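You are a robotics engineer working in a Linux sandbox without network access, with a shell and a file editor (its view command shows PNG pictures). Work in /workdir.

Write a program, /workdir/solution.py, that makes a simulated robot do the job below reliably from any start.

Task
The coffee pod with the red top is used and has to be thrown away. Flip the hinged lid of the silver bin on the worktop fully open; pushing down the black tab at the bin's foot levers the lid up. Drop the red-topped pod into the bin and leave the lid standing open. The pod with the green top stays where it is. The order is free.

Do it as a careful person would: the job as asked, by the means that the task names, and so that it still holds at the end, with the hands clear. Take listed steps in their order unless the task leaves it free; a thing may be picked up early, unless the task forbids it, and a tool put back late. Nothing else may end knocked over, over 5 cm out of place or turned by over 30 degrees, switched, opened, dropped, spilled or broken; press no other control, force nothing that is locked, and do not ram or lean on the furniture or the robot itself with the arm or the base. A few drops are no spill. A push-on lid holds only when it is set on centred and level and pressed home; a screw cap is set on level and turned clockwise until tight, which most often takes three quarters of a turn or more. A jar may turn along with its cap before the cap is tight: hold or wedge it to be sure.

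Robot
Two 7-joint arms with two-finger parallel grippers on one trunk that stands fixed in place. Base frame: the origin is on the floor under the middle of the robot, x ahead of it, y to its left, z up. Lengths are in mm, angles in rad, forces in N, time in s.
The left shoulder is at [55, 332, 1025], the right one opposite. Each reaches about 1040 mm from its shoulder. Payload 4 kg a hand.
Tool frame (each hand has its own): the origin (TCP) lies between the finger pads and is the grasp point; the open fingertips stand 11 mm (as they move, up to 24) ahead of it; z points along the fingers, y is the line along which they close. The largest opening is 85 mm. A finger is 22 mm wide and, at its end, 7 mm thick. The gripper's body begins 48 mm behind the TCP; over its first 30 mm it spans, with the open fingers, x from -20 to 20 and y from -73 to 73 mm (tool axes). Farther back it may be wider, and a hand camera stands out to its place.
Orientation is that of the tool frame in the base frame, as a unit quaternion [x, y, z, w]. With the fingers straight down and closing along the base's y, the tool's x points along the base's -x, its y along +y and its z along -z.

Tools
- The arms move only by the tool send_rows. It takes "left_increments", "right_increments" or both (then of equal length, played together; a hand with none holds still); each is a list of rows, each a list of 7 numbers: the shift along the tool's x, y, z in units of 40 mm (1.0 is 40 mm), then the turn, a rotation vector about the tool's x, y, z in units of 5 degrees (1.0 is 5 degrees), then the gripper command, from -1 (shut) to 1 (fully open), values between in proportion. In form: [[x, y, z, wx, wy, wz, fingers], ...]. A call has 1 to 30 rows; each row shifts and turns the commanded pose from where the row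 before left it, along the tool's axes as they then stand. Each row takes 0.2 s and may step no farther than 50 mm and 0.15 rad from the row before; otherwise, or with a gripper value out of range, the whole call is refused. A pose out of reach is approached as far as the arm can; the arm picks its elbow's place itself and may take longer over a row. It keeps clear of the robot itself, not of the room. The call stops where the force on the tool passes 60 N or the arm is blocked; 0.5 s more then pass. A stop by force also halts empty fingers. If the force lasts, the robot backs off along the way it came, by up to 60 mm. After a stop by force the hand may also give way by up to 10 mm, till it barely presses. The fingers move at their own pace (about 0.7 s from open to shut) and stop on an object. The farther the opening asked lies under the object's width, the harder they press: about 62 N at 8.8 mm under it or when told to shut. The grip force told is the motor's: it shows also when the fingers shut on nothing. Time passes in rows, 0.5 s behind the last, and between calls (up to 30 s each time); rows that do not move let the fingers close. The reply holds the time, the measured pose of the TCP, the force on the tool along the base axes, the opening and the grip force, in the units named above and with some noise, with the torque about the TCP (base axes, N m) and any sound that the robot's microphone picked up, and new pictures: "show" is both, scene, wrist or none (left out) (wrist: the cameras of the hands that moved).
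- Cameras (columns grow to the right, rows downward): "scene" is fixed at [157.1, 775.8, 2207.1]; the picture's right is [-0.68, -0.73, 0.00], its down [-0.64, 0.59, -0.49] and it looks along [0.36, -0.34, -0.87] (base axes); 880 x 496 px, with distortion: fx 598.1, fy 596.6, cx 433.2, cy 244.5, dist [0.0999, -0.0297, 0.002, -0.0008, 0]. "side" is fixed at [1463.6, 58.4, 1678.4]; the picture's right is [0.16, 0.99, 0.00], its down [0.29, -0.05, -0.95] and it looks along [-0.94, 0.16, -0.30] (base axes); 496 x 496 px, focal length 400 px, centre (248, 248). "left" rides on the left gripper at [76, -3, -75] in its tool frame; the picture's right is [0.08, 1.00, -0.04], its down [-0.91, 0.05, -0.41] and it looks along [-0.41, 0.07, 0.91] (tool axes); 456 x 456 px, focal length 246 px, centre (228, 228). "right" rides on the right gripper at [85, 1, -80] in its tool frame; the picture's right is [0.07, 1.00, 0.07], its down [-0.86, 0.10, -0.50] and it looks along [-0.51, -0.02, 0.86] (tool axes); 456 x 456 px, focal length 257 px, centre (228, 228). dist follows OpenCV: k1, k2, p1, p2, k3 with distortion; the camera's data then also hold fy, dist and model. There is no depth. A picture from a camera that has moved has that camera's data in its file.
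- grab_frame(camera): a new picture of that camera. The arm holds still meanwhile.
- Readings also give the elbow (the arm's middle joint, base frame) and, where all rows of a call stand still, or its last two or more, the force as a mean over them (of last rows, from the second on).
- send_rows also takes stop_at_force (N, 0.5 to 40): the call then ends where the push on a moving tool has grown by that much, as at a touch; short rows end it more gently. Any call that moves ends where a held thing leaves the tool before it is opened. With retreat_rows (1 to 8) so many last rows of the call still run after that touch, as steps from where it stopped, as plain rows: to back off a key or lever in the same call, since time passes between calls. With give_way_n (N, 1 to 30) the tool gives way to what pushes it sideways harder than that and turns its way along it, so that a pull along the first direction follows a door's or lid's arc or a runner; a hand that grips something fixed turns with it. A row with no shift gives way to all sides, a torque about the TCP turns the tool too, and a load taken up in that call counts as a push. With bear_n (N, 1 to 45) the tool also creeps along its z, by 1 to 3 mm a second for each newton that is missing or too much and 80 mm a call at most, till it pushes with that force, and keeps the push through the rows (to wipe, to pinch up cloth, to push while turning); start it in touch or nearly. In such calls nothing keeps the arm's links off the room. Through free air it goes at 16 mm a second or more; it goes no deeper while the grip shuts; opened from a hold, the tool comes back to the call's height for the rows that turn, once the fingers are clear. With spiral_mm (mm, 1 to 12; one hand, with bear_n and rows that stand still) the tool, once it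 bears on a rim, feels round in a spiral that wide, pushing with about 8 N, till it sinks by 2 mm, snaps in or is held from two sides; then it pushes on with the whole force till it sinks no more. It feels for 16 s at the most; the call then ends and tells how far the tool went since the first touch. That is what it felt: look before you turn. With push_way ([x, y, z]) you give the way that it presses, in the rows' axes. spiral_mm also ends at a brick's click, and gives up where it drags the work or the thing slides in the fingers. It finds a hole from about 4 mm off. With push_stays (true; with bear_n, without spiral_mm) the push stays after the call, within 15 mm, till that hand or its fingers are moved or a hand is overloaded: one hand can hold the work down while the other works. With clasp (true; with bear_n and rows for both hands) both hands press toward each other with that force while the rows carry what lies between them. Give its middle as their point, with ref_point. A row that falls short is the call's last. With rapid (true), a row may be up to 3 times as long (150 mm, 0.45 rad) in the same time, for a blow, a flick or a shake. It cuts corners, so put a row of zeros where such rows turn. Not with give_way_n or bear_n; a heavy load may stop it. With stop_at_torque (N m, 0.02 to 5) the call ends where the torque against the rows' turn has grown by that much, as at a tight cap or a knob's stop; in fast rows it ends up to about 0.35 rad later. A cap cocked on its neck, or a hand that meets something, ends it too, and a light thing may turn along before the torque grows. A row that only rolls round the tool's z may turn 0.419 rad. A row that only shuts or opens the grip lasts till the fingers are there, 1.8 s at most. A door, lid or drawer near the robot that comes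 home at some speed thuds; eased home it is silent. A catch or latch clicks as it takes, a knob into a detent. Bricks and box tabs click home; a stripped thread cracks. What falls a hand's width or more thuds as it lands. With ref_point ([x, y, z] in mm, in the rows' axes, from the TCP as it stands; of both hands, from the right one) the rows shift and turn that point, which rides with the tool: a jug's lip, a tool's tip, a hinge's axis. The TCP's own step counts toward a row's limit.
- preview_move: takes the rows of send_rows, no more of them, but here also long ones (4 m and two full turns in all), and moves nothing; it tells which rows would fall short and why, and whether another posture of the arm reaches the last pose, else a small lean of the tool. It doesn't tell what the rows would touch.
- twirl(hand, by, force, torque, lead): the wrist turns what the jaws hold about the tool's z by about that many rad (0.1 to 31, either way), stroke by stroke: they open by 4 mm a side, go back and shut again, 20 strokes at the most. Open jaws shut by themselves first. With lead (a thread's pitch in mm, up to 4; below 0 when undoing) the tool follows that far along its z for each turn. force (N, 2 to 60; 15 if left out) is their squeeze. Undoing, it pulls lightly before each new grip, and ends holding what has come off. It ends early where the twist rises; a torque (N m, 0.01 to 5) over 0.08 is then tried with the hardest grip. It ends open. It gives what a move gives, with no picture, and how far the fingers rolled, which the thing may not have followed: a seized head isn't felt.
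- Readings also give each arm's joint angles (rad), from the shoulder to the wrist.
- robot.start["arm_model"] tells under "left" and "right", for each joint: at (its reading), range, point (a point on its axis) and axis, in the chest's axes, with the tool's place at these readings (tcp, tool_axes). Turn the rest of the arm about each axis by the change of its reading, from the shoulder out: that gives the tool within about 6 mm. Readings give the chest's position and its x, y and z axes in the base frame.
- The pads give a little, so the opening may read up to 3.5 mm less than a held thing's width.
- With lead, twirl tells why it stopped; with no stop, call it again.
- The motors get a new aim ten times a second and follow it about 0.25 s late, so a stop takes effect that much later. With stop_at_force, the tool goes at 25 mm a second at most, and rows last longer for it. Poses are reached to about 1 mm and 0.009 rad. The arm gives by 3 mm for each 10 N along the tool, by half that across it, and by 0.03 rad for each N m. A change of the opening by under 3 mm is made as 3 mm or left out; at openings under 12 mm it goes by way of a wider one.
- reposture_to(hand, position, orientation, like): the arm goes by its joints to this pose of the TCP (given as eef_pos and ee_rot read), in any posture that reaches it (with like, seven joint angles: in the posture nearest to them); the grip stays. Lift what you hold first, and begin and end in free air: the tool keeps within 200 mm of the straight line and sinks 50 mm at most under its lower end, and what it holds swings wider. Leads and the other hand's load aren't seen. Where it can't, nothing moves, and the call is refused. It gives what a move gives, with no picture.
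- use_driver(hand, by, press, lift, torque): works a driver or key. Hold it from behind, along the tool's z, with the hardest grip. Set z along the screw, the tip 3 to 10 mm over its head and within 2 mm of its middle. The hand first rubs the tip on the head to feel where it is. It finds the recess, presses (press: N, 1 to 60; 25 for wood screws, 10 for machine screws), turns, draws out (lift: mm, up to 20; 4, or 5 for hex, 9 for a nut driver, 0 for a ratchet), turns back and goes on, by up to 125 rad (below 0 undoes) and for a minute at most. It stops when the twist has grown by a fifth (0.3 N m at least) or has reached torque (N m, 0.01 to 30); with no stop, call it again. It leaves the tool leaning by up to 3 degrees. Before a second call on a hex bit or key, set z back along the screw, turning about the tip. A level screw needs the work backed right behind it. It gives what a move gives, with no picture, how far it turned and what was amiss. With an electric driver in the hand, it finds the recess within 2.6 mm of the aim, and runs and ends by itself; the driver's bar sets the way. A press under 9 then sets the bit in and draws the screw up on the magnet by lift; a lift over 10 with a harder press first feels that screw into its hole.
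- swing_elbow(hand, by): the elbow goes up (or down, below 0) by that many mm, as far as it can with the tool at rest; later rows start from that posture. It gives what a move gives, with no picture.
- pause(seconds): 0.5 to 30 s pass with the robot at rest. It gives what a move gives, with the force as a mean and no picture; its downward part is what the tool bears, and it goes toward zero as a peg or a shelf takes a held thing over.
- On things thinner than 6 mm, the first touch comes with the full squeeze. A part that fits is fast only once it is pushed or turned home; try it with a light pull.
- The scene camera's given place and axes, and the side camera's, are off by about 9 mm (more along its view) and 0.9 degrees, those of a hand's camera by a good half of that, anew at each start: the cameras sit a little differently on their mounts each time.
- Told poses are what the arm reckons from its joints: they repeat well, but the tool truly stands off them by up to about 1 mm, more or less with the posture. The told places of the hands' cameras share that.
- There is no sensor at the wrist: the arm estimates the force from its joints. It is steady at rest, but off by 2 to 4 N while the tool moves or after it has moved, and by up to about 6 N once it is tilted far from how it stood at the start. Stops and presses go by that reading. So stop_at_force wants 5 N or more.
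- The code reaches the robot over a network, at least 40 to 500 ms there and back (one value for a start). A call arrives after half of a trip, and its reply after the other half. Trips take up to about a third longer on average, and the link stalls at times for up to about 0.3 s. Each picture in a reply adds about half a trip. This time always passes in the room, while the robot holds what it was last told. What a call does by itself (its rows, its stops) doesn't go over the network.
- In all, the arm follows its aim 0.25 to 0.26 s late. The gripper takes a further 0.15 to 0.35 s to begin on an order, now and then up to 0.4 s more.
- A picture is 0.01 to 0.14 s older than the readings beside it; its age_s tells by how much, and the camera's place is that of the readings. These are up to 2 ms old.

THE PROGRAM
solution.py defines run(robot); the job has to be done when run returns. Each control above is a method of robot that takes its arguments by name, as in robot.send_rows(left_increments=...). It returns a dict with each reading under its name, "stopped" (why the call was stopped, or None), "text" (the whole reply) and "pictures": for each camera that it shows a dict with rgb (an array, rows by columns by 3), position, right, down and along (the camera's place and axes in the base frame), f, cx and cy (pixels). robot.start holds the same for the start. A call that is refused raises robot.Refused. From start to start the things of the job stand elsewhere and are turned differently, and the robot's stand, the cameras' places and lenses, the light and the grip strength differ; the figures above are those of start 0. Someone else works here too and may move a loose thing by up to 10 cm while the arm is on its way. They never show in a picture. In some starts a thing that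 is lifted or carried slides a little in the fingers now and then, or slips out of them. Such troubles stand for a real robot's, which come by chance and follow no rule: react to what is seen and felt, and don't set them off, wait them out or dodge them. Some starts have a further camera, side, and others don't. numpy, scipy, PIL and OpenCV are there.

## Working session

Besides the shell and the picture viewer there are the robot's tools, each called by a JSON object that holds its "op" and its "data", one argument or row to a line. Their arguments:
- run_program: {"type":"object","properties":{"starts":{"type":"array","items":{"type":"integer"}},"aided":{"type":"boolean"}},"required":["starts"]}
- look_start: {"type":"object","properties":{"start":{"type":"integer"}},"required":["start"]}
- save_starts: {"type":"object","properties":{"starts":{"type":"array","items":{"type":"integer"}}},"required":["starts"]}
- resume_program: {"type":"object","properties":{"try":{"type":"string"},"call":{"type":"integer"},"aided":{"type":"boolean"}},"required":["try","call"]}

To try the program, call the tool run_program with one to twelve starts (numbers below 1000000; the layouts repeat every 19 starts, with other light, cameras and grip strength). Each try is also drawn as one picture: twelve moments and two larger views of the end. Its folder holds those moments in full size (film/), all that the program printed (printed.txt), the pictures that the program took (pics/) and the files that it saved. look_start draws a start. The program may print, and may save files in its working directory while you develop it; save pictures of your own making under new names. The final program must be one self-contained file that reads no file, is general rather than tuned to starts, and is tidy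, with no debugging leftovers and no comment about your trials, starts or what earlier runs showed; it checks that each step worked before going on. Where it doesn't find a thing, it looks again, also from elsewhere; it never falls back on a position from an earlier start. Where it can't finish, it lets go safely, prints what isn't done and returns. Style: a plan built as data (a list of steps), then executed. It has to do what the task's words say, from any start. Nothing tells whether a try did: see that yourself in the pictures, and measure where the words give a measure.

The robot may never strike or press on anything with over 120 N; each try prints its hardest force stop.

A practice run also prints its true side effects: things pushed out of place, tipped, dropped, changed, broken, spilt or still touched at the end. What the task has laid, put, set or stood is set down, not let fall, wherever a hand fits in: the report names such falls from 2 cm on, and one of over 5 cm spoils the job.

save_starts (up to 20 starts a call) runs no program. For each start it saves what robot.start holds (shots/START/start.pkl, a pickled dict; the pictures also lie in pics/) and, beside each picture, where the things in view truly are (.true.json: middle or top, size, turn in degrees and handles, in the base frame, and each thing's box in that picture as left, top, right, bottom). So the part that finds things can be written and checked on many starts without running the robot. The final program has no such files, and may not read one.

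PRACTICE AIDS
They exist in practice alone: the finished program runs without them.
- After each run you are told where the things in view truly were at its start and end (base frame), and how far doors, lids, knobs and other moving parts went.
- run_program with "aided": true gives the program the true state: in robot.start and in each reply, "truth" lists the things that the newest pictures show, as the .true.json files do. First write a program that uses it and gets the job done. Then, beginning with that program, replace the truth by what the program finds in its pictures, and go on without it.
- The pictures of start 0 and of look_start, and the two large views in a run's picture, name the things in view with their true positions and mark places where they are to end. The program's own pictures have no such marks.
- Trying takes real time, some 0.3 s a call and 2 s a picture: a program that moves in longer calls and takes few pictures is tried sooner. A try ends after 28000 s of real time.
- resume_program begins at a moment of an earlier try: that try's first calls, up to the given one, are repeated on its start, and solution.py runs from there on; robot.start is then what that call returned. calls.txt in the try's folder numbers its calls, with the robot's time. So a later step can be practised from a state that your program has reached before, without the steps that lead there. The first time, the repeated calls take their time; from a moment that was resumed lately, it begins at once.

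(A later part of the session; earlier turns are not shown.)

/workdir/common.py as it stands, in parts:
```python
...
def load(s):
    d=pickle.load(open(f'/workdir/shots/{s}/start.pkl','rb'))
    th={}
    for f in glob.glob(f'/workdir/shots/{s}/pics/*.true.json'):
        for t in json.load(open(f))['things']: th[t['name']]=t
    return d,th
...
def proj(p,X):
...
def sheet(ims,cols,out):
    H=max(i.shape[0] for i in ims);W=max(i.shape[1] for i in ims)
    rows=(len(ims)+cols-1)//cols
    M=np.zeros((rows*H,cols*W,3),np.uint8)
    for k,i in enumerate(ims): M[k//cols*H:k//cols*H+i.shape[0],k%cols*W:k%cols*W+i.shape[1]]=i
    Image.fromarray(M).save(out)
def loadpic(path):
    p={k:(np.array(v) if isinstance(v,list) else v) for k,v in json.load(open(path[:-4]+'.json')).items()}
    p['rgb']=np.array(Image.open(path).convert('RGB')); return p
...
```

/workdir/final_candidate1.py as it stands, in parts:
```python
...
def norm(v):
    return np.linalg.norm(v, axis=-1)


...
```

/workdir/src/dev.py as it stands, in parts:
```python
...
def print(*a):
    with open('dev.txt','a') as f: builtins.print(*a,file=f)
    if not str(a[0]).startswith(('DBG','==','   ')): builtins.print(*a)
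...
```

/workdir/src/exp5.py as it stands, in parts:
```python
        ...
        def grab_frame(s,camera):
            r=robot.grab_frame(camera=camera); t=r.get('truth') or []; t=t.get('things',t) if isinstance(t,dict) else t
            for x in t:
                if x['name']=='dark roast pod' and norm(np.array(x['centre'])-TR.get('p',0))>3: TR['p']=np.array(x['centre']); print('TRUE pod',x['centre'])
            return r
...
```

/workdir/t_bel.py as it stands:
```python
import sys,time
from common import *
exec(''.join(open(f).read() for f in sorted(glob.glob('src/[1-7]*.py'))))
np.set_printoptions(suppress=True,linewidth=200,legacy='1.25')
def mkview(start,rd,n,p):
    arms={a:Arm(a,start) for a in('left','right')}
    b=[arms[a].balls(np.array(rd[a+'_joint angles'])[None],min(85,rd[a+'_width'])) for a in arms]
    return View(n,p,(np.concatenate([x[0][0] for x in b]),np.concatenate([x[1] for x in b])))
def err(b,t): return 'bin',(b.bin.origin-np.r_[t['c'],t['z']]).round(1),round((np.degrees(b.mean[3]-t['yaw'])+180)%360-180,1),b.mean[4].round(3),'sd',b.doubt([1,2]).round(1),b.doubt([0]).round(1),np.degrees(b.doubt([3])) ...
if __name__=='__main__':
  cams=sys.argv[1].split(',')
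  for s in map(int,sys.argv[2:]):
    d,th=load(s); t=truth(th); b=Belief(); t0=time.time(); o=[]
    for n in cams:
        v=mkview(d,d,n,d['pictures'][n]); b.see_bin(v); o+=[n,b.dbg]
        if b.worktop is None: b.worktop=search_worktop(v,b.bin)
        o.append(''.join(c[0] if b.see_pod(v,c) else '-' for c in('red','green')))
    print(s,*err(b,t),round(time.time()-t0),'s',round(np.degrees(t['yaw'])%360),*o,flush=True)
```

{"op": "run_program", "data": {
  "starts": [512,513,514,515,516,517,518,522,525,526,530]
}}

```text
start 512: the program ran to its end; ended at 153 s after 82 calls; force stops 0; side effects: none; picture: runs/033_start512/film.png
truly, at the start (base frame, mm): trash can lid middle [663.0, 31.0, 1285.0], turned to -0.0 degrees (shut 0.0, open 94.0); dark roast pod middle [583.0, -185.0, 943.0], turned 174.0 degrees; house blend pod middle [581.0, 398.0, 943.0], turned -97.0 degrees; trash can pedal middle [552.0, -68.0, 960.0], turned to -0.0 degrees (shut 0.0, open 6.0); trash can middle [664.0, 32.0, 1094.0], turned -48.0 degrees
truly, at the end (base frame, mm): trash can lid middle [775.0, 130.0, 1395.0], turned to 94.0 degrees (shut 0.0, open 94.0); carrot end middle [496.0, -629.0, 712.0], turned -97.0 degrees
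truly, parts that move: trash can lid turns from 0 (shut) to 94 (open) degrees: -0 at the start, -0 to 94 on the way, 94 at the end; trash can pedal turns from 0 (shut) to 6 (open) degrees: -0 at the start, -0 to 6.5 on the way, -0 at the end; filter tap lever turns from 0 (shut) to 60 (open) degrees: 0 at the start, 0 to 0 on the way, 0 at the end; peninsula top drawer slides from 0 (shut) to 410 (open) mm: 0 at the start, 0 to 0 on the way, 0 at the end

start 513: the program ran to its end; ended at 232 s after 90 calls; force stops 0; side effects: none; picture: runs/033_start513/film.png
truly, at the start (base frame, mm): trash can lid middle [536.0, 584.0, 1275.0], turned to -0.0 degrees (shut 0.0, open 94.0); dark roast pod middle [589.0, 360.0, 934.0], turned 114.0 degrees; trash can middle [535.0, 583.0, 1085.0], turned 177.0 degrees; house blend pod middle [493.0, 785.0, 934.0], turned -84.0 degrees; trash can pedal middle [543.0, 733.0, 951.0], turned to -0.0 degrees (shut 0.0, open 6.0)
truly, at the end (base frame, mm): trash can lid middle [529.0, 435.0, 1386.0], turned to 94.0 degrees (shut 0.0, open 94.0); dark roast pod middle [550.0, 508.0, 955.0], turned 31.0 degrees; trash can top [536.0, 583.0, 936.0], turned 177.0 degrees; trash can middle [536.0, 583.0, 1085.0], turned 177.0 degrees; house blend pod middle [493.0, 785.0, 934.0], turned -84.0 degrees
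truly, parts that move: trash can lid turns from 0 (shut) to 94 (open) degrees: -0 at the start, -0 to 94 on the way, 94 at the end; trash can pedal turns from 0 (shut) to 6 (open) degrees: -0 at the start, -0 to 6.5 on the way, -0 at the end
pick_up_pod: the pod is not in the fingers

start 514: the program ran to its end; ended at 191 s after 84 calls; force stops 0; side effects: none; picture: runs/033_start514/film.png
truly, at the start (base frame, mm): trash can lid middle [648.0, 214.0, 1271.0], turned to -0.0 degrees (shut 0.0, open 94.0); dark roast pod middle [912.0, 18.0, 929.0], turned -155.0 degrees; house blend pod middle [437.0, 288.0, 929.0], turned -40.0 degrees; trash can pedal middle [499.0, 209.0, 947.0], turned to -0.0 degrees (shut 0.0, open 6.0); trash can middle [649.0, 214.0, 1080.0], turned -88.0 degrees
truly, at the end (base frame, mm): trash can lid middle [797.0, 219.0, 1381.0], turned to 94.0 degrees (shut 0.0, open 94.0)
truly, parts that move: trash can lid turns from 0 (shut) to 94 (open) degrees: -0 at the start, -0 to 94 on the way, 94 at the end; trash can pedal turns from 0 (shut) to 6 (open) degrees: -0 at the start, -0 to 6.5 on the way, -0 at the end; peninsula top drawer slides from 0 (shut) to 410 (open) mm: 0 at the start, 0 to 0 on the way, 0 at the end

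start 515: the program ran to its end; ended at 192 s after 90 calls; force stops 0; side effects: none; picture: runs/033_start515/film.png
truly, at the start (base frame, mm): trash can lid middle [489.0, 517.0, 1272.0], turned to -0.0 degrees (shut 0.0, open 94.0); dark roast pod middle [703.0, 286.0, 931.0], turned -108.0 degrees; house blend pod middle [436.0, 771.0, 931.0], turned -85.0 degrees; trash can middle [489.0, 518.0, 1082.0], turned 18.0 degrees
truly, at the end (base frame, mm): trash can lid middle [444.0, 659.0, 1383.0], turned to 94.0 degrees (shut 0.0, open 94.0); trash can middle [489.0, 518.0, 1082.0], turned 18.0 degrees; house blend pod middle [436.0, 771.0, 931.0], turned -85.0 degrees
truly, parts that move: trash can lid turns from 0 (shut) to 94 (open) degrees: -0 at the start, -0 to 94 on the way, 94 at the end; trash can pedal turns from 0 (shut) to 6 (open) degrees: -0 at the start, -0 to 6.5 on the way, -0 at the end; filter tap lever turns from 0 (shut) to 60 (open) degrees: 0 at the start, 0 to 0 on the way, 0 at the end; peninsula top drawer slides from 0 (shut) to 410 (open) mm: 0 at the start, 0 to 0 on the way, 0 at the end

start 516: the program ran to its end; ended at 391 s after 233 calls; force stops 0; side effects: pod dark on the floor; picture: runs/033_start516/film.png
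truly, at the start (base frame, mm): trash can lid middle [730.0, 80.0, 1283.0], turned to -0.0 degrees (shut 0.0, open 94.0); dark roast pod middle [846.0, -138.0, 942.0], turned 144.0 degrees; house blend pod middle [551.0, 201.0, 942.0], turned -38.0 degrees; trash can pedal middle [761.0, 226.0, 959.0], turned to -0.0 degrees (shut 0.0, open 6.0)
truly, at the end (base frame, mm): trash can lid middle [698.0, -65.0, 1394.0], turned to 94.0 degrees (shut 0.0, open 94.0); dark roast pod middle [337.0, -280.0, 25.0], turned 38.0 degrees; trash can top [730.0, 79.0, 944.0], turned 168.0 degrees
truly, parts that move: trash can lid turns from 0 (shut) to 94 (open) degrees: -0 at the start, -0 to 94 on the way, 94 at the end; trash can pedal turns from 0 (shut) to 6 (open) degrees: -0 at the start, -0 to 6.5 on the way, -0 at the end; peninsula top drawer slides from 0 (shut) to 410 (open) mm: 0 at the start, 0 to 0 on the way, 0 at the end; filter tap lever turns from 0 (shut) to 60 (open) degrees: 0 at the start, 0 to 0 on the way, 0 at the end
pick_up_pod: the pod is not in the fingers
find_pod: no picture shows the red pod
find_pod: no picture shows the red pod
Not done: the red pod is not in the bin.

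start 517: the program ran to its end; ended at 195 s after 107 calls; force stops 0; side effects: none; picture: runs/033_start517/film.png
truly, at the start (base frame, mm): trash can lid middle [721.0, 66.0, 1284.0], turned to -0.0 degrees (shut 0.0, open 94.0); dark roast pod middle [909.0, -216.0, 943.0], turned 18.0 degrees; house blend pod middle [474.0, 165.0, 943.0], turned -49.0 degrees; trash can pedal middle [675.0, 207.0, 960.0], turned to -0.0 degrees (shut 0.0, open 6.0)
truly, at the end (base frame, mm): trash can lid middle [766.0, -76.0, 1395.0], turned to 94.0 degrees (shut 0.0, open 94.0)
truly, parts that move: trash can lid turns from 0 (shut) to 94 (open) degrees: -0 at the start, -0 to 94 on the way, 94 at the end; trash can pedal turns from 0 (shut) to 6 (open) degrees: -0 at the start, -0 to 6.5 on the way, -0 at the end; peninsula top drawer slides from 0 (shut) to 410 (open) mm: 0 at the start, 0 to 0 on the way, 0 at the end
pick_up_pod: the pod is not in the fingers

start 518: the program ran to its end; ended at 161 s after 84 calls; force stops 0; side effects: none; picture: runs/033_start518/film.png
truly, at the start (base frame, mm): trash can lid middle [749.0, -88.0, 1273.0], turned to -0.0 degrees (shut 0.0, open 94.0); dark roast pod middle [744.0, -412.0, 931.0], turned -178.0 degrees; house blend pod middle [483.0, 83.0, 931.0], turned -52.0 degrees
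truly, at the end (base frame, mm): trash can lid middle [733.0, -236.0, 1384.0], turned to 94.0 degrees (shut 0.0, open 94.0)
truly, parts that move: trash can lid turns from 0 (shut) to 94 (open) degrees: -0 at the start, -0 to 94 on the way, 94 at the end; trash can pedal turns from 0 (shut) to 6 (open) degrees: -0 at the start, -0 to 6.5 on the way, -0 at the end; peninsula top drawer slides from 0 (shut) to 410 (open) mm: 0 at the start, 0 to 0 on the way, 0 at the end

start 522: the program ran to its end; ended at 163 s after 93 calls; force stops 0; side effects: none; picture: runs/033_start522/film.png
truly, at the start (base frame, mm): trash can lid middle [539.0, -462.0, 1269.0], turned to -0.0 degrees (shut 0.0, open 94.0); dark roast pod middle [440.0, -843.0, 927.0], turned -12.0 degrees; trash can middle [540.0, -463.0, 1078.0], turned -136.0 degrees; trash can pedal middle [436.0, -355.0, 945.0], turned to -0.0 degrees (shut 0.0, open 6.0)
truly, at the end (base frame, mm): trash can lid middle [642.0, -569.0, 1380.0], turned to 94.0 degrees (shut 0.0, open 94.0)
truly, parts that move: trash can lid turns from 0 (shut) to 94 (open) degrees: -0 at the start, -0 to 94 on the way, 94 at the end; trash can pedal turns from 0 (shut) to 6 (open) degrees: -0 at the start, -0 to 6.5 on the way, -0 at the end; peninsula top drawer slides from 0 (shut) to 410 (open) mm: 0 at the start, 0 to 0 on the way, 0 at the end
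drop_pod: the pod is not in the fingers

start 525: the program ran to its end; ended at 204 s after 92 calls; force stops 0; side effects: none; picture: runs/033_start525/film.png
truly, at the start (base frame, mm): trash can lid middle [726.0, 252.0, 1287.0], turned to -0.0 degrees (shut 0.0, open 94.0); dark roast pod middle [868.0, 85.0, 946.0], turned 92.0 degrees; house blend pod middle [473.0, 280.0, 946.0], turned -40.0 degrees; trash can pedal middle [590.0, 312.0, 963.0], turned to -0.0 degrees (shut 0.0, open 6.0); trash can middle [727.0, 252.0, 1097.0], turned -114.0 degrees
truly, at the end (base frame, mm): trash can lid middle [862.0, 192.0, 1398.0], turned to 94.0 degrees (shut 0.0, open 94.0); dark roast pod middle [708.0, 297.0, 967.0], turned 18.0 degrees
truly, parts that move: trash can lid turns from 0 (shut) to 94 (open) degrees: -0 at the start, -0 to 94 on the way, 94 at the end; trash can pedal turns from 0 (shut) to 6 (open) degrees: -0 at the start, -0 to 6.5 on the way, -0 at the end; peninsula top drawer slides from 0 (shut) to 410 (open) mm: 0 at the start, 0 to 0 on the way, 0 at the end

start 526: the program ran to its end; ended at 173 s after 79 calls; force stops 0; side effects: none; picture: runs/033_start526/film.png
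truly, at the start (base frame, mm): trash can lid middle [624.0, 390.0, 1270.0], turned to -0.0 degrees (shut 0.0, open 94.0); dark roast pod middle [717.0, 103.0, 929.0], turned 110.0 degrees; trash can pedal middle [478.0, 361.0, 946.0], turned to -0.0 degrees (shut 0.0, open 6.0); trash can middle [625.0, 391.0, 1080.0], turned -79.0 degrees; house blend pod middle [504.0, 654.0, 929.0], turned -88.0 degrees
truly, at the end (base frame, mm): trash can lid middle [770.0, 420.0, 1381.0], turned to 94.0 degrees (shut 0.0, open 94.0); trash can pedal middle [478.0, 361.0, 946.0], turned to -0.0 degrees (shut 0.0, open 6.0)
truly, parts that move: trash can lid turns from 0 (shut) to 94 (open) degrees: -0 at the start, -0 to 94 on the way, 94 at the end; trash can pedal turns from 0 (shut) to 6 (open) degrees: -0 at the start, -0 to 6.5 on the way, -0 at the end; filter tap lever turns from 0 (shut) to 60 (open) degrees: 0 at the start, 0 to 0 on the way, 0 at the end; peninsula top drawer slides from 0 (shut) to 410 (open) mm: 0 at the start, 0 to 0 on the way, 0 at the end; kitchen faucet lever turns from 0 (shut) to 60 (open) degrees: 0 at the start, 0 to 0 on the way, 0 at the end

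start 530: the program ran to its end; ended at 172 s after 83 calls; force stops 0; side effects: none; picture: runs/033_start530/film.png
truly, at the start (base frame, mm): trash can lid middle [641.0, 330.0, 1276.0], turned to -0.0 degrees (shut 0.0, open 94.0); dark roast pod middle [785.0, 25.0, 934.0], turned 174.0 degrees; trash can pedal middle [492.0, 327.0, 952.0], turned to -0.0 degrees (shut 0.0, open 6.0); house blend pod middle [521.0, 512.0, 934.0], turned -87.0 degrees; trash can middle [642.0, 330.0, 1085.0], turned -89.0 degrees
truly, at the end (base frame, mm): trash can lid middle [790.0, 334.0, 1387.0], turned to 94.0 degrees (shut 0.0, open 94.0)
truly, parts that move: trash can lid turns from 0 (shut) to 94 (open) degrees: -0 at the start, -0 to 94 on the way, 94 at the end; trash can pedal turns from 0 (shut) to 6 (open) degrees: -0 at the start, -0 to 6.5 on the way, -0 at the end; peninsula top drawer slides from 0 (shut) to 410 (open) mm: 0 at the start, 0 to 0 on the way, 0 at the end; filter tap lever turns from 0 (shut) to 60 (open) degrees: 0 at the start, 0 to 0 on the way, 0 at the end
```

View /workdir/runs/033_start516/film.png

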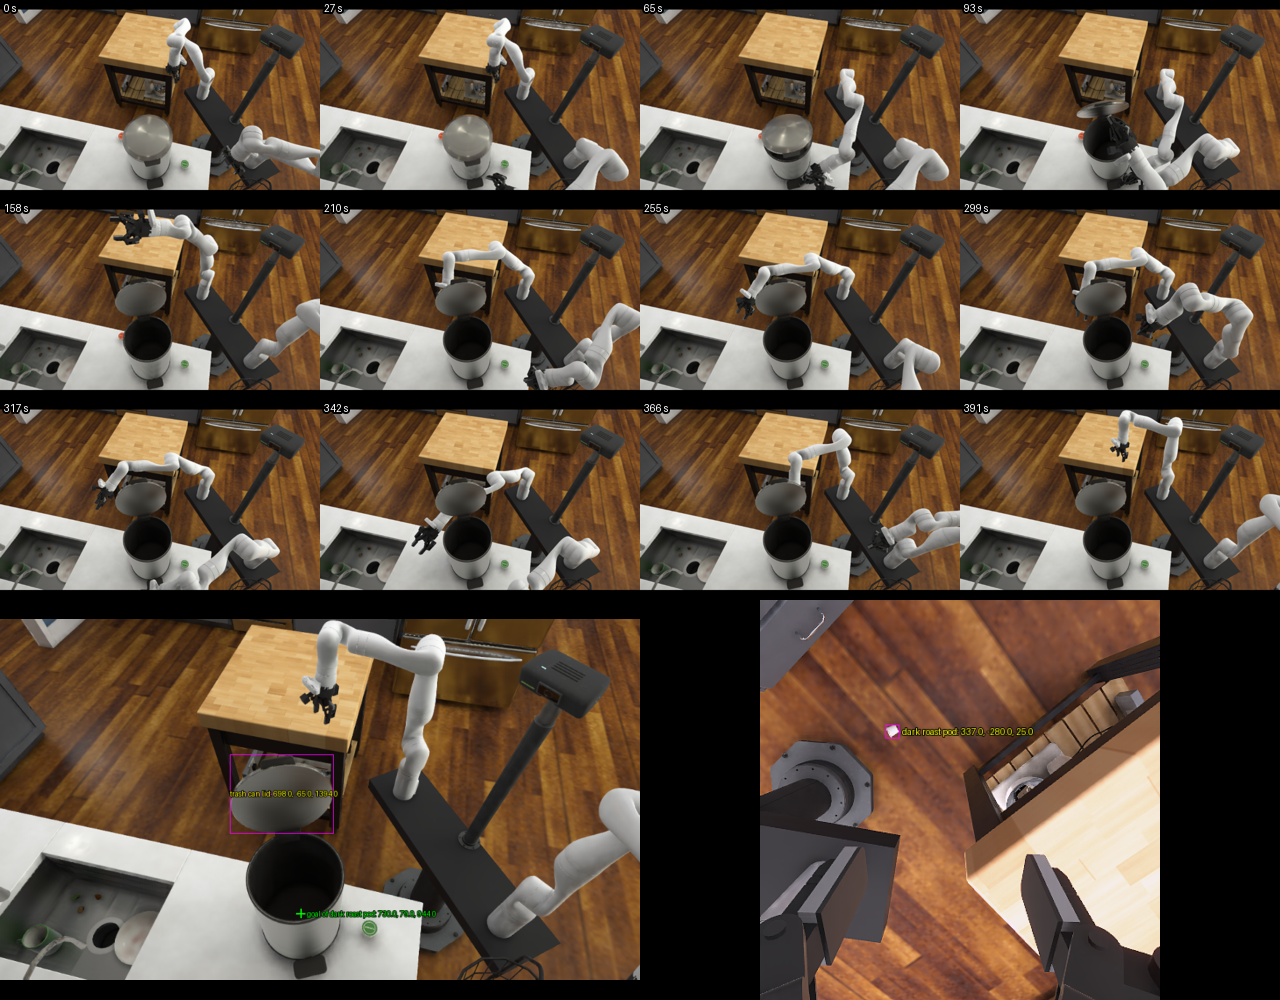

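```bash
cd /workdir && sed -n 50,100p runs/033_start516/calls.txt; ls runs/033_start516/pics | grep png | tr '\n' ' '; cat common.py; cat t_sl.py
```

```text
50 92.4 s reposture_to
51 92.5 s grab_frame
52 92.7 s grab_frame
53 96.4 s send_rows
54 99.9 s send_rows
55 101.5 s send_rows
56 104.0 s send_rows
57 104.1 s grab_frame
58 104.3 s grab_frame
59 104.5 s grab_frame
60 104.7 s grab_frame
61 105.9 s grab_frame
62 106.1 s grab_frame
63 139.3 s reposture_to
64 141.7 s reposture_to
65 146.6 s reposture_to
66 148.6 s send_rows
67 152.1 s reposture_to
68 154.5 s reposture_to
69 156.3 s reposture_to
70 158.2 s reposture_to
71 161.5 s reposture_to
72 163.9 s reposture_to
73 165.0 s reposture_to
74 165.1 s grab_frame
75 165.3 s grab_frame
76 165.5 s grab_frame
77 170.6 s send_rows
78 172.6 s send_rows
79 173.7 s send_rows
80 174.7 s send_rows
81 176.4 s send_rows
82 178.1 s send_rows
83 178.9 s send_rows
84 179.0 s grab_frame
85 179.2 s grab_frame
86 179.4 s grab_frame
87 184.8 s reposture_to
88 184.9 s grab_frame
89 185.1 s grab_frame
90 185.3 s grab_frame
91 189.5 s reposture_to
92 191.4 s reposture_to
93 194.2 s reposture_to
94 196.3 s reposture_to
95 196.4 s grab_frame
96 196.6 s grab_frame
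97 196.8 s grab_frame
98 200.8 s reposture_to
99 202.2 s reposture_to
100 203.7 s reposture_to
000_left.png 000_right.png 000_scene.png 000_side.png 001_scene.png 002_side.png 003_left.png 004_right.png 008_scene.png 009_side.png 010_left.png 013_scene.png 014_side.png 015_left.png 019_scene.png 020_side.png 021_left.png 024_scene.png 025_side.png 026_right.png 036_scene.png 037_side.png 038_right.png 049_scene.png 050_side.png 063_scene.png 064_side.png 070_scene.png 071_side.png 072_left.png 073_right.png 074_scene.png 075_side.png 090_scene.png 091_side.png 092_right.png 101_scene.png 102_side.png 103_right.png 105_scene.png 106_side.png 107_right.png 113_scene.png 114_side.png 115_left.png 119_scene.png 120_side.png 121_left.png 123_scene.png 124_side.png 125_left.png 127_scene.png 128_side.png 129_right.png 137_scene.png 138_side.png 139_right.png 141_scene.png 142_side.png 143_right.png 147_scene.png 148_side.png 149_left.png 152_scene.png 153_side.png 154_left.png 156_scene.png 157_side.png 158_left.png 160_scene.png 161_side.png 162_right.png 167_scene.png 168_side.png 169_right.png 171_scene.png 172_side.png 173_left.png 175_scene.png 176_side.png 177_left.png 178_scene.png 179_side.png 180_right.png 182_scene.png 183_side.png 184_right.png 186_scene.png 187_side.png 188_left.png 193_scene.png 194_side.png 195_left.png 197_scene.png 198_side.png 199_left.png 201_scene.png 202_side.png 203_right.png 206_scene.png 207_side.png 208_left.png 211_scene.png 212_side.png 213_right.png 217_scene.png 218_side.png 219_left.png 221_scene.png 222_side.png 223_left.png 226_scene.png 227_side.png 228_left.png 231_scene.png 232_side.png 233_right.png 235_scene.png 236_side.png 237_right.png 240_scene.png 241_side.png 242_left.png 245_scene.png 246_side.png 247_left.png import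 pickle,json,glob,numpy as np
def load(s):
    d=pickle.load(open(f'/workdir/shots/{s}/start.pkl','rb'))
    th={}
    for f in glob.glob(f'/workdir/shots/{s}/pics/*.true.json'):
        for t in json.load(open(f))['things']: th[t['name']]=t
    return d,th
def truth(th):
    l=th['trash can lid']; h=np.array(l['handles'][0]); p=np.array(l['pivot'])
    u=(h-p)[:2]; u/=np.linalg.norm(u)
    c=np.array(l['centre'][:2])-0.7*u
    z=th['dark roast pod']['foot_top_z'][0]
    return dict(c=c,yaw=np.arctan2(u[1],u[0]),z=z,red=np.array(th['dark roast pod']['centre'][:2]),green=np.array(th['house blend pod']['centre'][:2]) if 'house blend pod' in th else None)
import cv2
from PIL import Image
def proj(p,X):
    X=np.asarray(X,float)-p['position']
    z=X@p['along']; x=X@p['right']/z; y=X@p['down']/z
    if p.get('dist') is not None:
        k1,k2,p1,p2,k3=p['dist']; r=np.minimum(x*x+y*y,2.2)
        g=1+k1*r+k2*r*r+k3*r**3
        x,y=x*g+2*p1*x*y+p2*(r+2*x*x),y*g+p1*(r+2*y*y)+2*p2*x*y
    uv=np.stack([p['cx']+p['f']*x,p['cy']+p.get('fy',p['f'])*y],-1)
    uv[z<=0]=-1e4
    return uv
def ortho(p,O,ex,ey,nx,ny,res):
    i,j=np.meshgrid(np.arange(nx),np.arange(ny))
    X=np.asarray(O,float)+i[...,None]*res*np.asarray(ex,float)+j[...,None]*res*np.asarray(ey,float)
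    uv=proj(p,X).astype(np.float32)
    return cv2.remap(p['rgb'],uv[...,0],uv[...,1],cv2.INTER_LINEAR)
def sheet(ims,cols,out):
    H=max(i.shape[0] for i in ims);W=max(i.shape[1] for i in ims)
    rows=(len(ims)+cols-1)//cols
    M=np.zeros((rows*H,cols*W,3),np.uint8)
    for k,i in enumerate(ims): M[k//cols*H:k//cols*H+i.shape[0],k%cols*W:k%cols*W+i.shape[1]]=i
    Image.fromarray(M).save(out)
def loadpic(path):
    p={k:(np.array(v) if isinstance(v,list) else v) for k,v in json.load(open(path[:-4]+'.json')).items()}
    p['rgb']=np.array(Image.open(path).convert('RGB')); return p
def room(s):
    d,th=load(s%19); t=truth(th)
    if s%19==9: g=np.array([435.,-244.]); a=np.radians(-6.7)
    else: g=t['green']; a=np.radians(th['house blend pod']['yaw']+90)
    A=np.array([[np.cos(a),-np.sin(a),0],[np.sin(a),np.cos(a),0],[0,0,1]])
    return np.r_[g,t['z']]-A@np.array([136,-156,0]),A
def line(im,p,P,col,sc=1):
    P=np.asarray(P,float); Q=np.concatenate([np.linspace(a,b,8) for a,b in zip(P[:-1],P[1:])])
    uv=proj(p,Q)*sc
    for a,b in zip(uv[:-1],uv[1:]):
        if np.abs([a,b]).max()<5000: cv2.line(im,tuple(np.int32(a*8)),tuple(np.int32(b*8)),col,1,cv2.LINE_AA,3)
def boxlines(lo,hi):
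    c=lambda z:[[lo[0],lo[1],z],[hi[0],lo[1],z],[hi[0],hi[1],z],[lo[0],hi[1],z],[lo[0],lo[1],z]]
    return [c(lo[2]),c(hi[2])]+[[a,b] for a,b in zip(c(lo[2]),c(hi[2]))]
def circ(x,y,z,r):
    t=np.linspace(0,2*np.pi,25); return np.c_[x+r*np.cos(t),y+r*np.sin(t),z+0*t]
def ray(p,uv):
    K=np.array([[p['f'],0,p['cx']],[0,p.get('fy',p['f']),p['cy']],[0,0,1]])
    x,y=cv2.undistortPoints(np.array([[uv]],float),K,np.array(p.get('dist',np.zeros(5)),float))[0,0]
    d=x*p['right']+y*p['down']+p['along']; return d/np.linalg.norm(d)
def tri(rays):
    M=sum(np.eye(3)-np.outer(d,d) for o,d in rays); b=sum((np.eye(3)-np.outer(d,d))@o for o,d in rays)
    X=np.linalg.solve(M,b); return X,[round(float(np.linalg.norm(np.cross(X-o,d)))) for o,d in rays]
from t_bel import *
import re
for f in sorted(glob.glob('runs/*/dev.txt')):
    t=open(f).read()
    if 'not in the fingers' not in t: continue
    s=int(f.split('start')[1].split('/')[0]); W=Frame(*room(s)); o=[]
    for l in t.split('\n'):
        m=re.match(r'== pick_up_pod.* red \[(.*?)\]',l)
        if m: o.append(str(W.to_local(np.r_[[float(x) for x in m[1].split()],0])[:2].round()))
        if 'not in the fingers' in l: o.append('SLIP:'+l[:4])
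        if 'thud' in l: o.append('thud')
        m=re.match(r'DBG grip (\S+) (\S+) (\S+)',l)
        if m and float(m[3])>3 and float(m[2])>10: o.append(f'{m[2]}/{m[3]}')
        if 'Not done' in l: o.append('FAIL')
    print(f[5:-8],s%19,*o)
```

```bash
cd /workdir && python - <<'E'
from common import *
d='runs/033_start516/pics/'
ims=[]
for n in ['092_right','103_right','107_right','115_left']:
    ims.append(loadpic(d+n+'.png')['rgb'])
for n in ['090_scene','101_scene','105_scene','113_scene']:
    p=loadpic(d+n+'.png'); u,v=proj(p,np.array([[846,-138,942.]]))[0].astype(int)
    ims.append(cv2.resize(p['rgb'][v-76:v+76,u-76:u+76],None,fx=3,fy=3,interpolation=cv2.INTER_CUBIC))
sheet(ims,4,'v/a.png')
E
OMP_NUM_THREADS=1 python t_sl.py
```

```text
017_start229 1 43.9/38.2 [ 233. -694.] SLIP:drop 44.9/38.0 [  51. -900.] SLIP:drop
017_start230 2 47.4/50.6 [ 359. -663.] SLIP:drop 57.0/84.5 [ 280. -538.] SLIP:drop 43.3/32.2 [ 337. -688.]
017_start231 3 46.4/64.6 [  50. -598.] SLIP:drop 52.6/67.7 [ 311. -507.] SLIP:drop 45.2/43.5 [ 224. -578.]
017_start232 4 45.1/37.4 [ 215. -728.] SLIP:drop 58.1/54.6 [ 235. -546.] SLIP:drop 43.0/26.6 [ 114. -449.] 42.3/52.4
017_start240 12 [ 241. -585.] 44.5/28.3 [ 241. -585.] SLIP:drop 56.3/61.0 [ 102. -760.] SLIP:drop 41.9/18.0 41.9/44.7 [  46. -644.] SLIP:drop 48.8/53.0 [ 561. -491.]
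017_start241 13 [ 329. -715.] 46.0/29.0 [ 329. -715.] SLIP:drop 56.7/30.9 [ 261. -602.] SLIP:drop
017_start242 14 44.4/18.9 44.9/31.9 [  67. -598.] SLIP:drop 46.0/25.7 [  21. -771.] SLIP:drop FAIL
017_start243 15 44.4/18.7 44.4/32.1 [ 143. -755.] SLIP:drop 42.4/18.0 42.4/32.0 [  99. -835.] SLIP:drop
017_start244 16 [ 366. -615.] 47.6/45.9 [ 366. -615.] SLIP:drop 49.2/60.0 [ 430. -349.] SLIP:drop 46.0/38.5 [ 361. -507.] SLIP:drop 40.8/16.4 40.8/35.3 [ 445. -611.] SLIP:drop 46.0/36.3 [ 458. -529.]
017_start246 18 46.3/49.1 [ 207. -734.] SLIP:drop 50.4/66.9 [ 219. -778.] SLIP:drop 58.3/75.8 [ 142. -729.]
018_start248 1 43.9/23.6 43.9/37.7 [ 233. -694.] SLIP:drop 43.6/22.7 43.6/39.2 [ 236. -704.]
018_start253 6 46.4/54.7 [ 218. -708.] SLIP:drop 45.6/59.8 [ 224. -806.] 44.4/54.8 [ 223. -808.] FAIL
018_start255 8 46.8/33.2 [ 291. -750.] SLIP:drop 47.2/36.7 [ 605. -472.] 46.0/31.4 [ 603. -471.] 45.1/42.1
026_start1092 9 45.6/26.4 [ 211. -749.] SLIP:pick 44.0/16.1 45.2/26.9 [ 208. -744.] SLIP:drop 58.8/28.8 [ 269. -760.] thud
026_start306 2 45.2/13.8 45.2/24.6 45.2/24.5 [ 361. -663.] thud SLIP:drop 58.0/27.1 [ 169. -694.] thud SLIP:drop 45.2/16.2 45.2/25.9 [  71. -524.] thud
027_start408 9 46.8/80.6 46.8/78.8 [ 210. -750.] SLIP:drop 56.9/95.8 [ 123. -577.] thud
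029_start415 16 46.0/17.1 47.2/27.0 [ 367. -613.] SLIP:drop 56.5/28.8 [ 340. -666.] thud SLIP:drop FAIL
029_start428 10 46.0/25.4 [ 179. -743.] SLIP:pick 42.4/18.1 42.4/36.8 [  91. -812.] thud
031_start437 0 [ 187. -588.] 45.6/33.3 [ 187. -589.] thud SLIP:drop 43.3/22.4 43.3/51.5 [ 103. -715.] thud SLIP:drop FAIL
031_start441 4 [ 216. -730.] 46.8/31.2 [ 215. -730.] thud SLIP:drop FAIL
031_start442 5 [  33. -706.] 44.1/23.5 44.4/39.3 [  33. -706.] thud thud SLIP:drop FAIL
031_start444 7 44.0/21.7 44.3/32.8 [ 161. -680.] thud thud SLIP:drop [ -25. -647.] FAIL
031_start445 8 [ 288. -751.] 45.1/27.9 [ 289. -751.] thud SLIP:drop 44.3/20.6 44.3/33.8 [ 131. -519.] SLIP:drop 45.6/33.9 [ 197. -518.] thud
031_start448 11 [  90. -595.] 46.8/61.0 [  90. -595.] thud SLIP:drop 44.0/48.7 [ 213. -564.] SLIP:drop 48.8/83.3 [ 196. -649.] thud
031_start449 12 44.9/33.3 [ 240. -584.] thud thud SLIP:drop FAIL
031_start450 13 [ 328. -714.] 45.9/28.0 [ 328. -714.] thud SLIP:drop 45.9/27.4 [ 426. -609.] thud SLIP:drop 45.9/28.0 [ 550. -460.] thud
031_start454 17 46.8/76.2 [ 373. -656.] thud SLIP:drop 43.9/47.0 [ 209. -771.] thud SLIP:drop 44.9/49.2 [ 171. -662.] thud
031_start455 18 [ 209. -734.] 45.6/21.6 45.6/21.0 45.6/21.2 [ 209. -734.] thud SLIP:drop FAIL
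```

View /workdir/v/a.png

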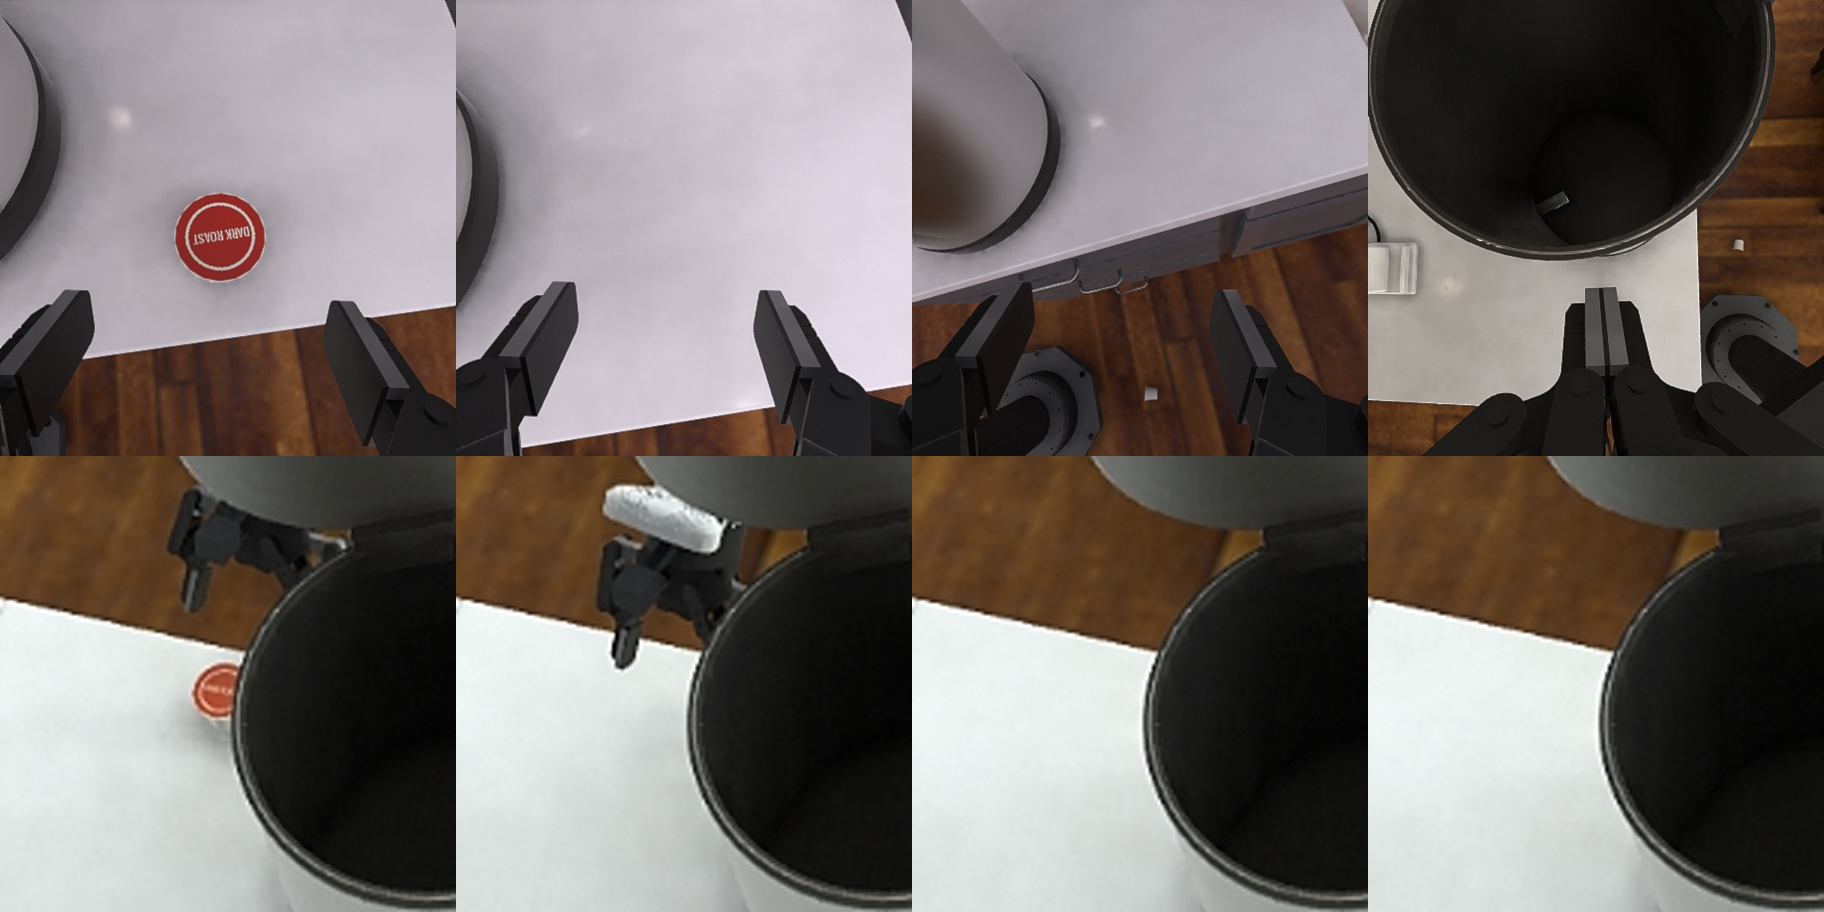

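```bash
cd /workdir && cat > solution.py <<'E'
import numpy as np
def run(robot):
    print(robot.start["text"][:1500])
    for k in range(4):
        for cam in ("right","left"):
            r=robot.grab_frame(camera=cam)
            print(r.get("t"),cam,[(t['name'],t['centre']) for t in (r.get("truth") or []) if 'dark' in str(t)])
E
for s in 513 517; do echo == $s; sed -n 40,75p runs/033_start$s/calls.txt | tr '\n' ';'; echo; done; cat src/exp5.py | head -40
```

```text
== 513
40 119.1 s reposture_to;41 122.9 s reposture_to;42 124.7 s reposture_to;43 125.0 s grab_frame;44 125.4 s grab_frame;45 125.8 s grab_frame;46 131.1 s send_rows;47 133.2 s send_rows;48 135.0 s send_rows;49 136.6 s send_rows;50 138.1 s send_rows;51 139.9 s send_rows;52 140.9 s send_rows;53 141.2 s grab_frame;54 141.8 s grab_frame;55 142.3 s grab_frame;56 174.0 s send_rows;57 176.8 s reposture_to;58 179.2 s reposture_to;59 182.9 s reposture_to;60 185.2 s reposture_to;61 186.8 s reposture_to;62 188.6 s reposture_to;63 190.5 s reposture_to;64 192.2 s reposture_to;65 192.5 s grab_frame;66 192.9 s grab_frame;67 193.3 s grab_frame;68 198.8 s send_rows;69 201.0 s send_rows;70 202.6 s send_rows;71 208.4 s send_rows;72 208.6 s grab_frame;73 209.1 s grab_frame;74 211.5 s send_rows;75 213.3 s send_rows;
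== 517
40 73.8 s send_rows;41 76.2 s send_rows;42 76.3 s grab_frame;43 76.5 s grab_frame;44 76.6 s grab_frame;45 76.8 s grab_frame;46 78.0 s grab_frame;47 78.2 s grab_frame;48 96.6 s reposture_to;49 98.5 s reposture_to;50 100.4 s reposture_to;51 102.0 s reposture_to;52 104.0 s send_rows;53 105.7 s reposture_to;54 107.2 s reposture_to;55 108.6 s reposture_to;56 110.1 s reposture_to;57 112.9 s reposture_to;58 115.7 s reposture_to;59 117.0 s reposture_to;60 118.6 s reposture_to;61 118.7 s grab_frame;62 118.9 s grab_frame;63 119.0 s grab_frame;64 124.4 s send_rows;65 126.9 s send_rows;66 128.3 s send_rows;67 129.5 s send_rows;68 130.7 s send_rows;69 132.3 s send_rows;70 133.1 s send_rows;71 133.2 s grab_frame;72 133.4 s grab_frame;73 133.5 s grab_frame;74 150.1 s send_rows;75 151.4 s reposture_to;

# practice harness: imitates slips, a missing side camera and a moved pod; logs the truth
_run5=run
def run(robot):
    rng=np.random.default_rng(int(robot.start['pictures']['scene']['rgb'].sum()))
    left=[2]; TR={}
    noside=rng.random()<0.7; moved=rng.random()<0.5
    print('harness: noside',noside,'moved',moved)
    class R:
        start=dict(robot.start,pictures={k:v for k,v in robot.start['pictures'].items() if k!='side' or not noside})
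        def __getattr__(s,k): return getattr(robot,k)
        def grab_frame(s,camera):
            r=robot.grab_frame(camera=camera); t=r.get('truth') or []; t=t.get('things',t) if isinstance(t,dict) else t
            for x in t:
                if x['name']=='dark roast pod' and norm(np.array(x['centre'])-TR.get('p',0))>3: TR['p']=np.array(x['centre']); print('TRUE pod',x['centre'])
            return r
    sd=Hand.send
    def send(h,rows,**o):
        if h.holds() and left[0] and len(rows)>12:
            left[0]-=1; k=int(len(rows)*rng.uniform(0,.6)); sd(h,rows[:k]); o=h.opening; h.grip(60.); h.grip(o); print("harness: let fall from",h.pos.round()); return "left the tool"
        return sd(h,rows,**o)
    Hand.send=send
    sw=Hand.swing
    def swing(h,q):
        if h.holds() and left[0] and rng.random()<0.6:
            left[0]-=1; sw(h,h.posture+(q-h.posture)*rng.uniform(.1,.8)); o=h.opening; h.grip(60.); h.grip(o); print('harness: let fall from',h.pos.round())
        return sw(h,q)
    Hand.swing=swing
    global PLAN
    pk=[s.action for s in PLAN if s.action.__name__=='pick_up_pod'][0]; once=[moved]
    def pick_up_pod(job):
        if once[0]:
            once[0]=False; b=job.belief
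            for _ in range(50):
                d=direction(rng.uniform(-PI,PI),0.)*rng.uniform(30,100)
                if norm(b.pod('red').origin+d-b.bin.origin)>220 and norm((b.pod('red').origin+d)[:2])<900: b.mean[6:8]+=d[:2]; print('harness: belief shifted',d.round()); break
        pk(job)
    PLAN=[replace(s,action=pick_up_pod) if s.action is pk else s for s in PLAN]
    _run5(R())
```

{"op": "resume_program", "data": {
  "try": "033_start516",
  "call": 80
}}

```text
start 516: the program ran to its end; ended at 176 s after 8 calls; force stops 0; side effects: pod dark is still touched; picture: runs/034_start516/film.png
truly, at the start (base frame, mm): trash can lid middle [730.0, 80.0, 1283.0], turned to -0.0 degrees (shut 0.0, open 94.0); dark roast pod middle [846.0, -138.0, 942.0], turned 144.0 degrees; house blend pod middle [551.0, 201.0, 942.0], turned -38.0 degrees; trash can pedal middle [761.0, 226.0, 959.0], turned to -0.0 degrees (shut 0.0, open 6.0)
truly, at the end (base frame, mm): trash can lid middle [698.0, -65.0, 1394.0], turned to 94.0 degrees (shut 0.0, open 94.0); dark roast pod middle [847.0, -138.0, 942.0], turned 145.0 degrees; trash can top [730.0, 79.0, 944.0], turned 168.0 degrees; trash can middle [730.0, 79.0, 1093.0], turned 168.0 degrees; peninsula top drawer middle [762.0, 141.0, 733.0], slid to 0.0 (shut 0.0, open 410.0); trash can pedal middle [761.0, 226.0, 959.0], turned to -0.0 degrees (shut 0.0, open 6.0)
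truly, parts that move: trash can lid turns from 0 (shut) to 94 (open) degrees: -0 at the start, -0 to 94 on the way, 94 at the end; trash can pedal turns from 0 (shut) to 6 (open) degrees: -0 at the start, -0 to 6.5 on the way, -0 at the end; peninsula top drawer slides from 0 (shut) to 410 (open) mm: 0 at the start, 0 to 0 on the way, 0 at the end
t: 174.7
left_eef_pos: [223.1, 636.5, 1170.6]
left_ee_rot: [0.881, 0.417, 0.19, 0.116]
left_ft_force: [0.6, 0.3, 2.3]
left_mean force: [0.7, 0.31, 2.27]
left_wrist_torque: [0.02, 0.21, -0.05]
left_width: 0.0
left_grasp_force: 15.2
left_joint angles: [-0.773, 0.0, 0.719, 1.559, -0.45, 1.593, 0.6]
left_elbow: [57.9, 337.9, 1445.8]
right_eef_pos: [847.1, -139.4, 950.5]
right_ee_rot: [0.884, 0.341, 0.299, -0.114]
right_ft_force: [-1.8, -0.6, -1.4]
right_mean force: [-1.89, -0.53, -1.33]
right_wrist_torque: [0.06, -0.57, -0.08]
right_width: 45.5
right_grasp_force: 20.5
right_joint angles: [0.222, 0.965, 0.34, 0.848, -0.833, 0.939, 1.005]
right_elbow: [399.9, -259.0, 1263.0]
right joints allow a turn about the tool's z of: [4.189, -2.618]
chest position: [0.0, -0.0, 1024.6]
chest axes: [[1.0, 0.0, 0.0], [0.0, 1.0, 0.0], [0.0, 0.0, 1.0]]
None right []
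None left []
None right []
None left []
None right []
None left []
None right []
None left []
```

{"op": "resume_program", "data": {
  "try": "033_start516",
  "call": 81,
  "aided": true
}}

```text
start 516: the program ran to its end; ended at 178 s after 8 calls; force stops 0; side effects: pod dark on the floor; picture: runs/035_start516/film.png
truly, at the start (base frame, mm): trash can lid middle [730.0, 80.0, 1283.0], turned to -0.0 degrees (shut 0.0, open 94.0); dark roast pod middle [846.0, -138.0, 942.0], turned 144.0 degrees; house blend pod middle [551.0, 201.0, 942.0], turned -38.0 degrees; trash can pedal middle [761.0, 226.0, 959.0], turned to -0.0 degrees (shut 0.0, open 6.0)
truly, at the end (base frame, mm): trash can lid middle [698.0, -65.0, 1394.0], turned to 94.0 degrees (shut 0.0, open 94.0); dark roast pod middle [391.0, -263.0, 27.0], turned -173.0 degrees; trash can top [730.0, 79.0, 944.0], turned 168.0 degrees; trash can middle [730.0, 79.0, 1093.0], turned 168.0 degrees; trash can pedal middle [761.0, 226.0, 959.0], turned to -0.0 degrees (shut 0.0, open 6.0); peninsula top drawer middle [762.0, 141.0, 733.0], slid to 0.0 (shut 0.0, open 410.0)
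truly, parts that move: trash can lid turns from 0 (shut) to 94 (open) degrees: -0 at the start, -0 to 94 on the way, 94 at the end; trash can pedal turns from 0 (shut) to 6 (open) degrees: -0 at the start, -0 to -0 on the way, -0 at the end; peninsula top drawer slides from 0 (shut) to 410 (open) mm: 0 at the start, 0 to 0 on the way, 0 at the end
t: 176.4
left_eef_pos: [223.1, 636.5, 1170.6]
left_ee_rot: [0.881, 0.417, 0.19, 0.116]
left_ft_force: [0.7, 0.4, 2.2]
left_wrist_torque: [0.01, 0.23, -0.05]
left_width: 0.0
left_grasp_force: 15.8
left_joint angles: [-0.773, 0.0, 0.719, 1.559, -0.45, 1.593, 0.6]
left_elbow: [57.9, 338.0, 1445.8]
right_eef_pos: [846.8, -140.0, 1008.9]
right_ee_rot: [0.885, 0.338, 0.298, -0.116]
right_ft_force: [-0.8, -1.0, -0.4]
right_wrist_torque: [0.08, -0.28, -0.05]
right_width: 34.1
right_grasp_force: 0.0
right_joint angles: [0.211, 0.937, 0.363, 0.717, -0.787, 1.075, 0.895]
right_elbow: [394.0, -264.9, 1271.9]
right joints allow a turn about the tool's z of: [4.014, -2.269]
chest position: [0.0, -0.0, 1024.6]
chest axes: [[1.0, 0.0, 0.0], [0.0, 1.0, 0.0], [0.0, 0.0, 1.0]]
stopped in row 4 (right hand): the held thing left the tool; the commanded pose is now the measured one
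None right [('dark roast pod', [773.0, -144.0, 941.0])]
None left [('dark roast pod', [755.0, -170.0, 909.0])]
None right [('dark roast pod', [729.0, -203.0, 616.0])]
None left [('dark roast pod', [698.0, -230.0, 47.0])]
None right [('dark roast pod', [619.0, -211.0, 145.0])]
None left [('dark roast pod', [554.0, -217.0, 50.0])]
None right [('dark roast pod', [498.0, -251.0, 33.0])]
None left [('dark roast pod', [429.0, -259.0, 27.0])]
```

```bash
cd /workdir && cp final_candidate1.py solution.py && md5sum solution.py && cat > t_fin.py <<'E'
# the last hand picture that looks down into the bin, for each try
import sys,re
from common import *
BINS=[(536,583),(649,214),(489,518),(730,79),(721,65),(749,-89),(718,156),(750,15),(664,132),(539,-463),(708,118),(801,-587),(727,252),(625,390),(739,-34),(700,85),(609,336),(642,330),(664,31)]
ims=[]
for d in sys.argv[1:]:
    s=int(d.split('start')[1]); b=np.array(BINS[s%19]); best=None
    for f in sorted(glob.glob(d+'/pics/*_left.png')+glob.glob(d+'/pics/*_right.png')):
        p=json.load(open(f[:-4]+'.json'))
        if np.linalg.norm(np.array(p['position'][:2])-b)<200 and p['along'][2]<-0.75 and p['position'][2]>1280: best=f
    im=np.zeros((456,456,3),np.uint8) if best is None else (255*(loadpic(best)['rgb']/255)**0.6).astype(np.uint8)
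    cv2.putText(im,str(s),(8,445),0,1,(255,255,0),2); ims.append(im)
sheet(ims,4,'v/a.png')
E
python t_fin.py runs/033_start*
```

```text
0bb56d20ed9848cbab57570fcc9f28ba  solution.py
```

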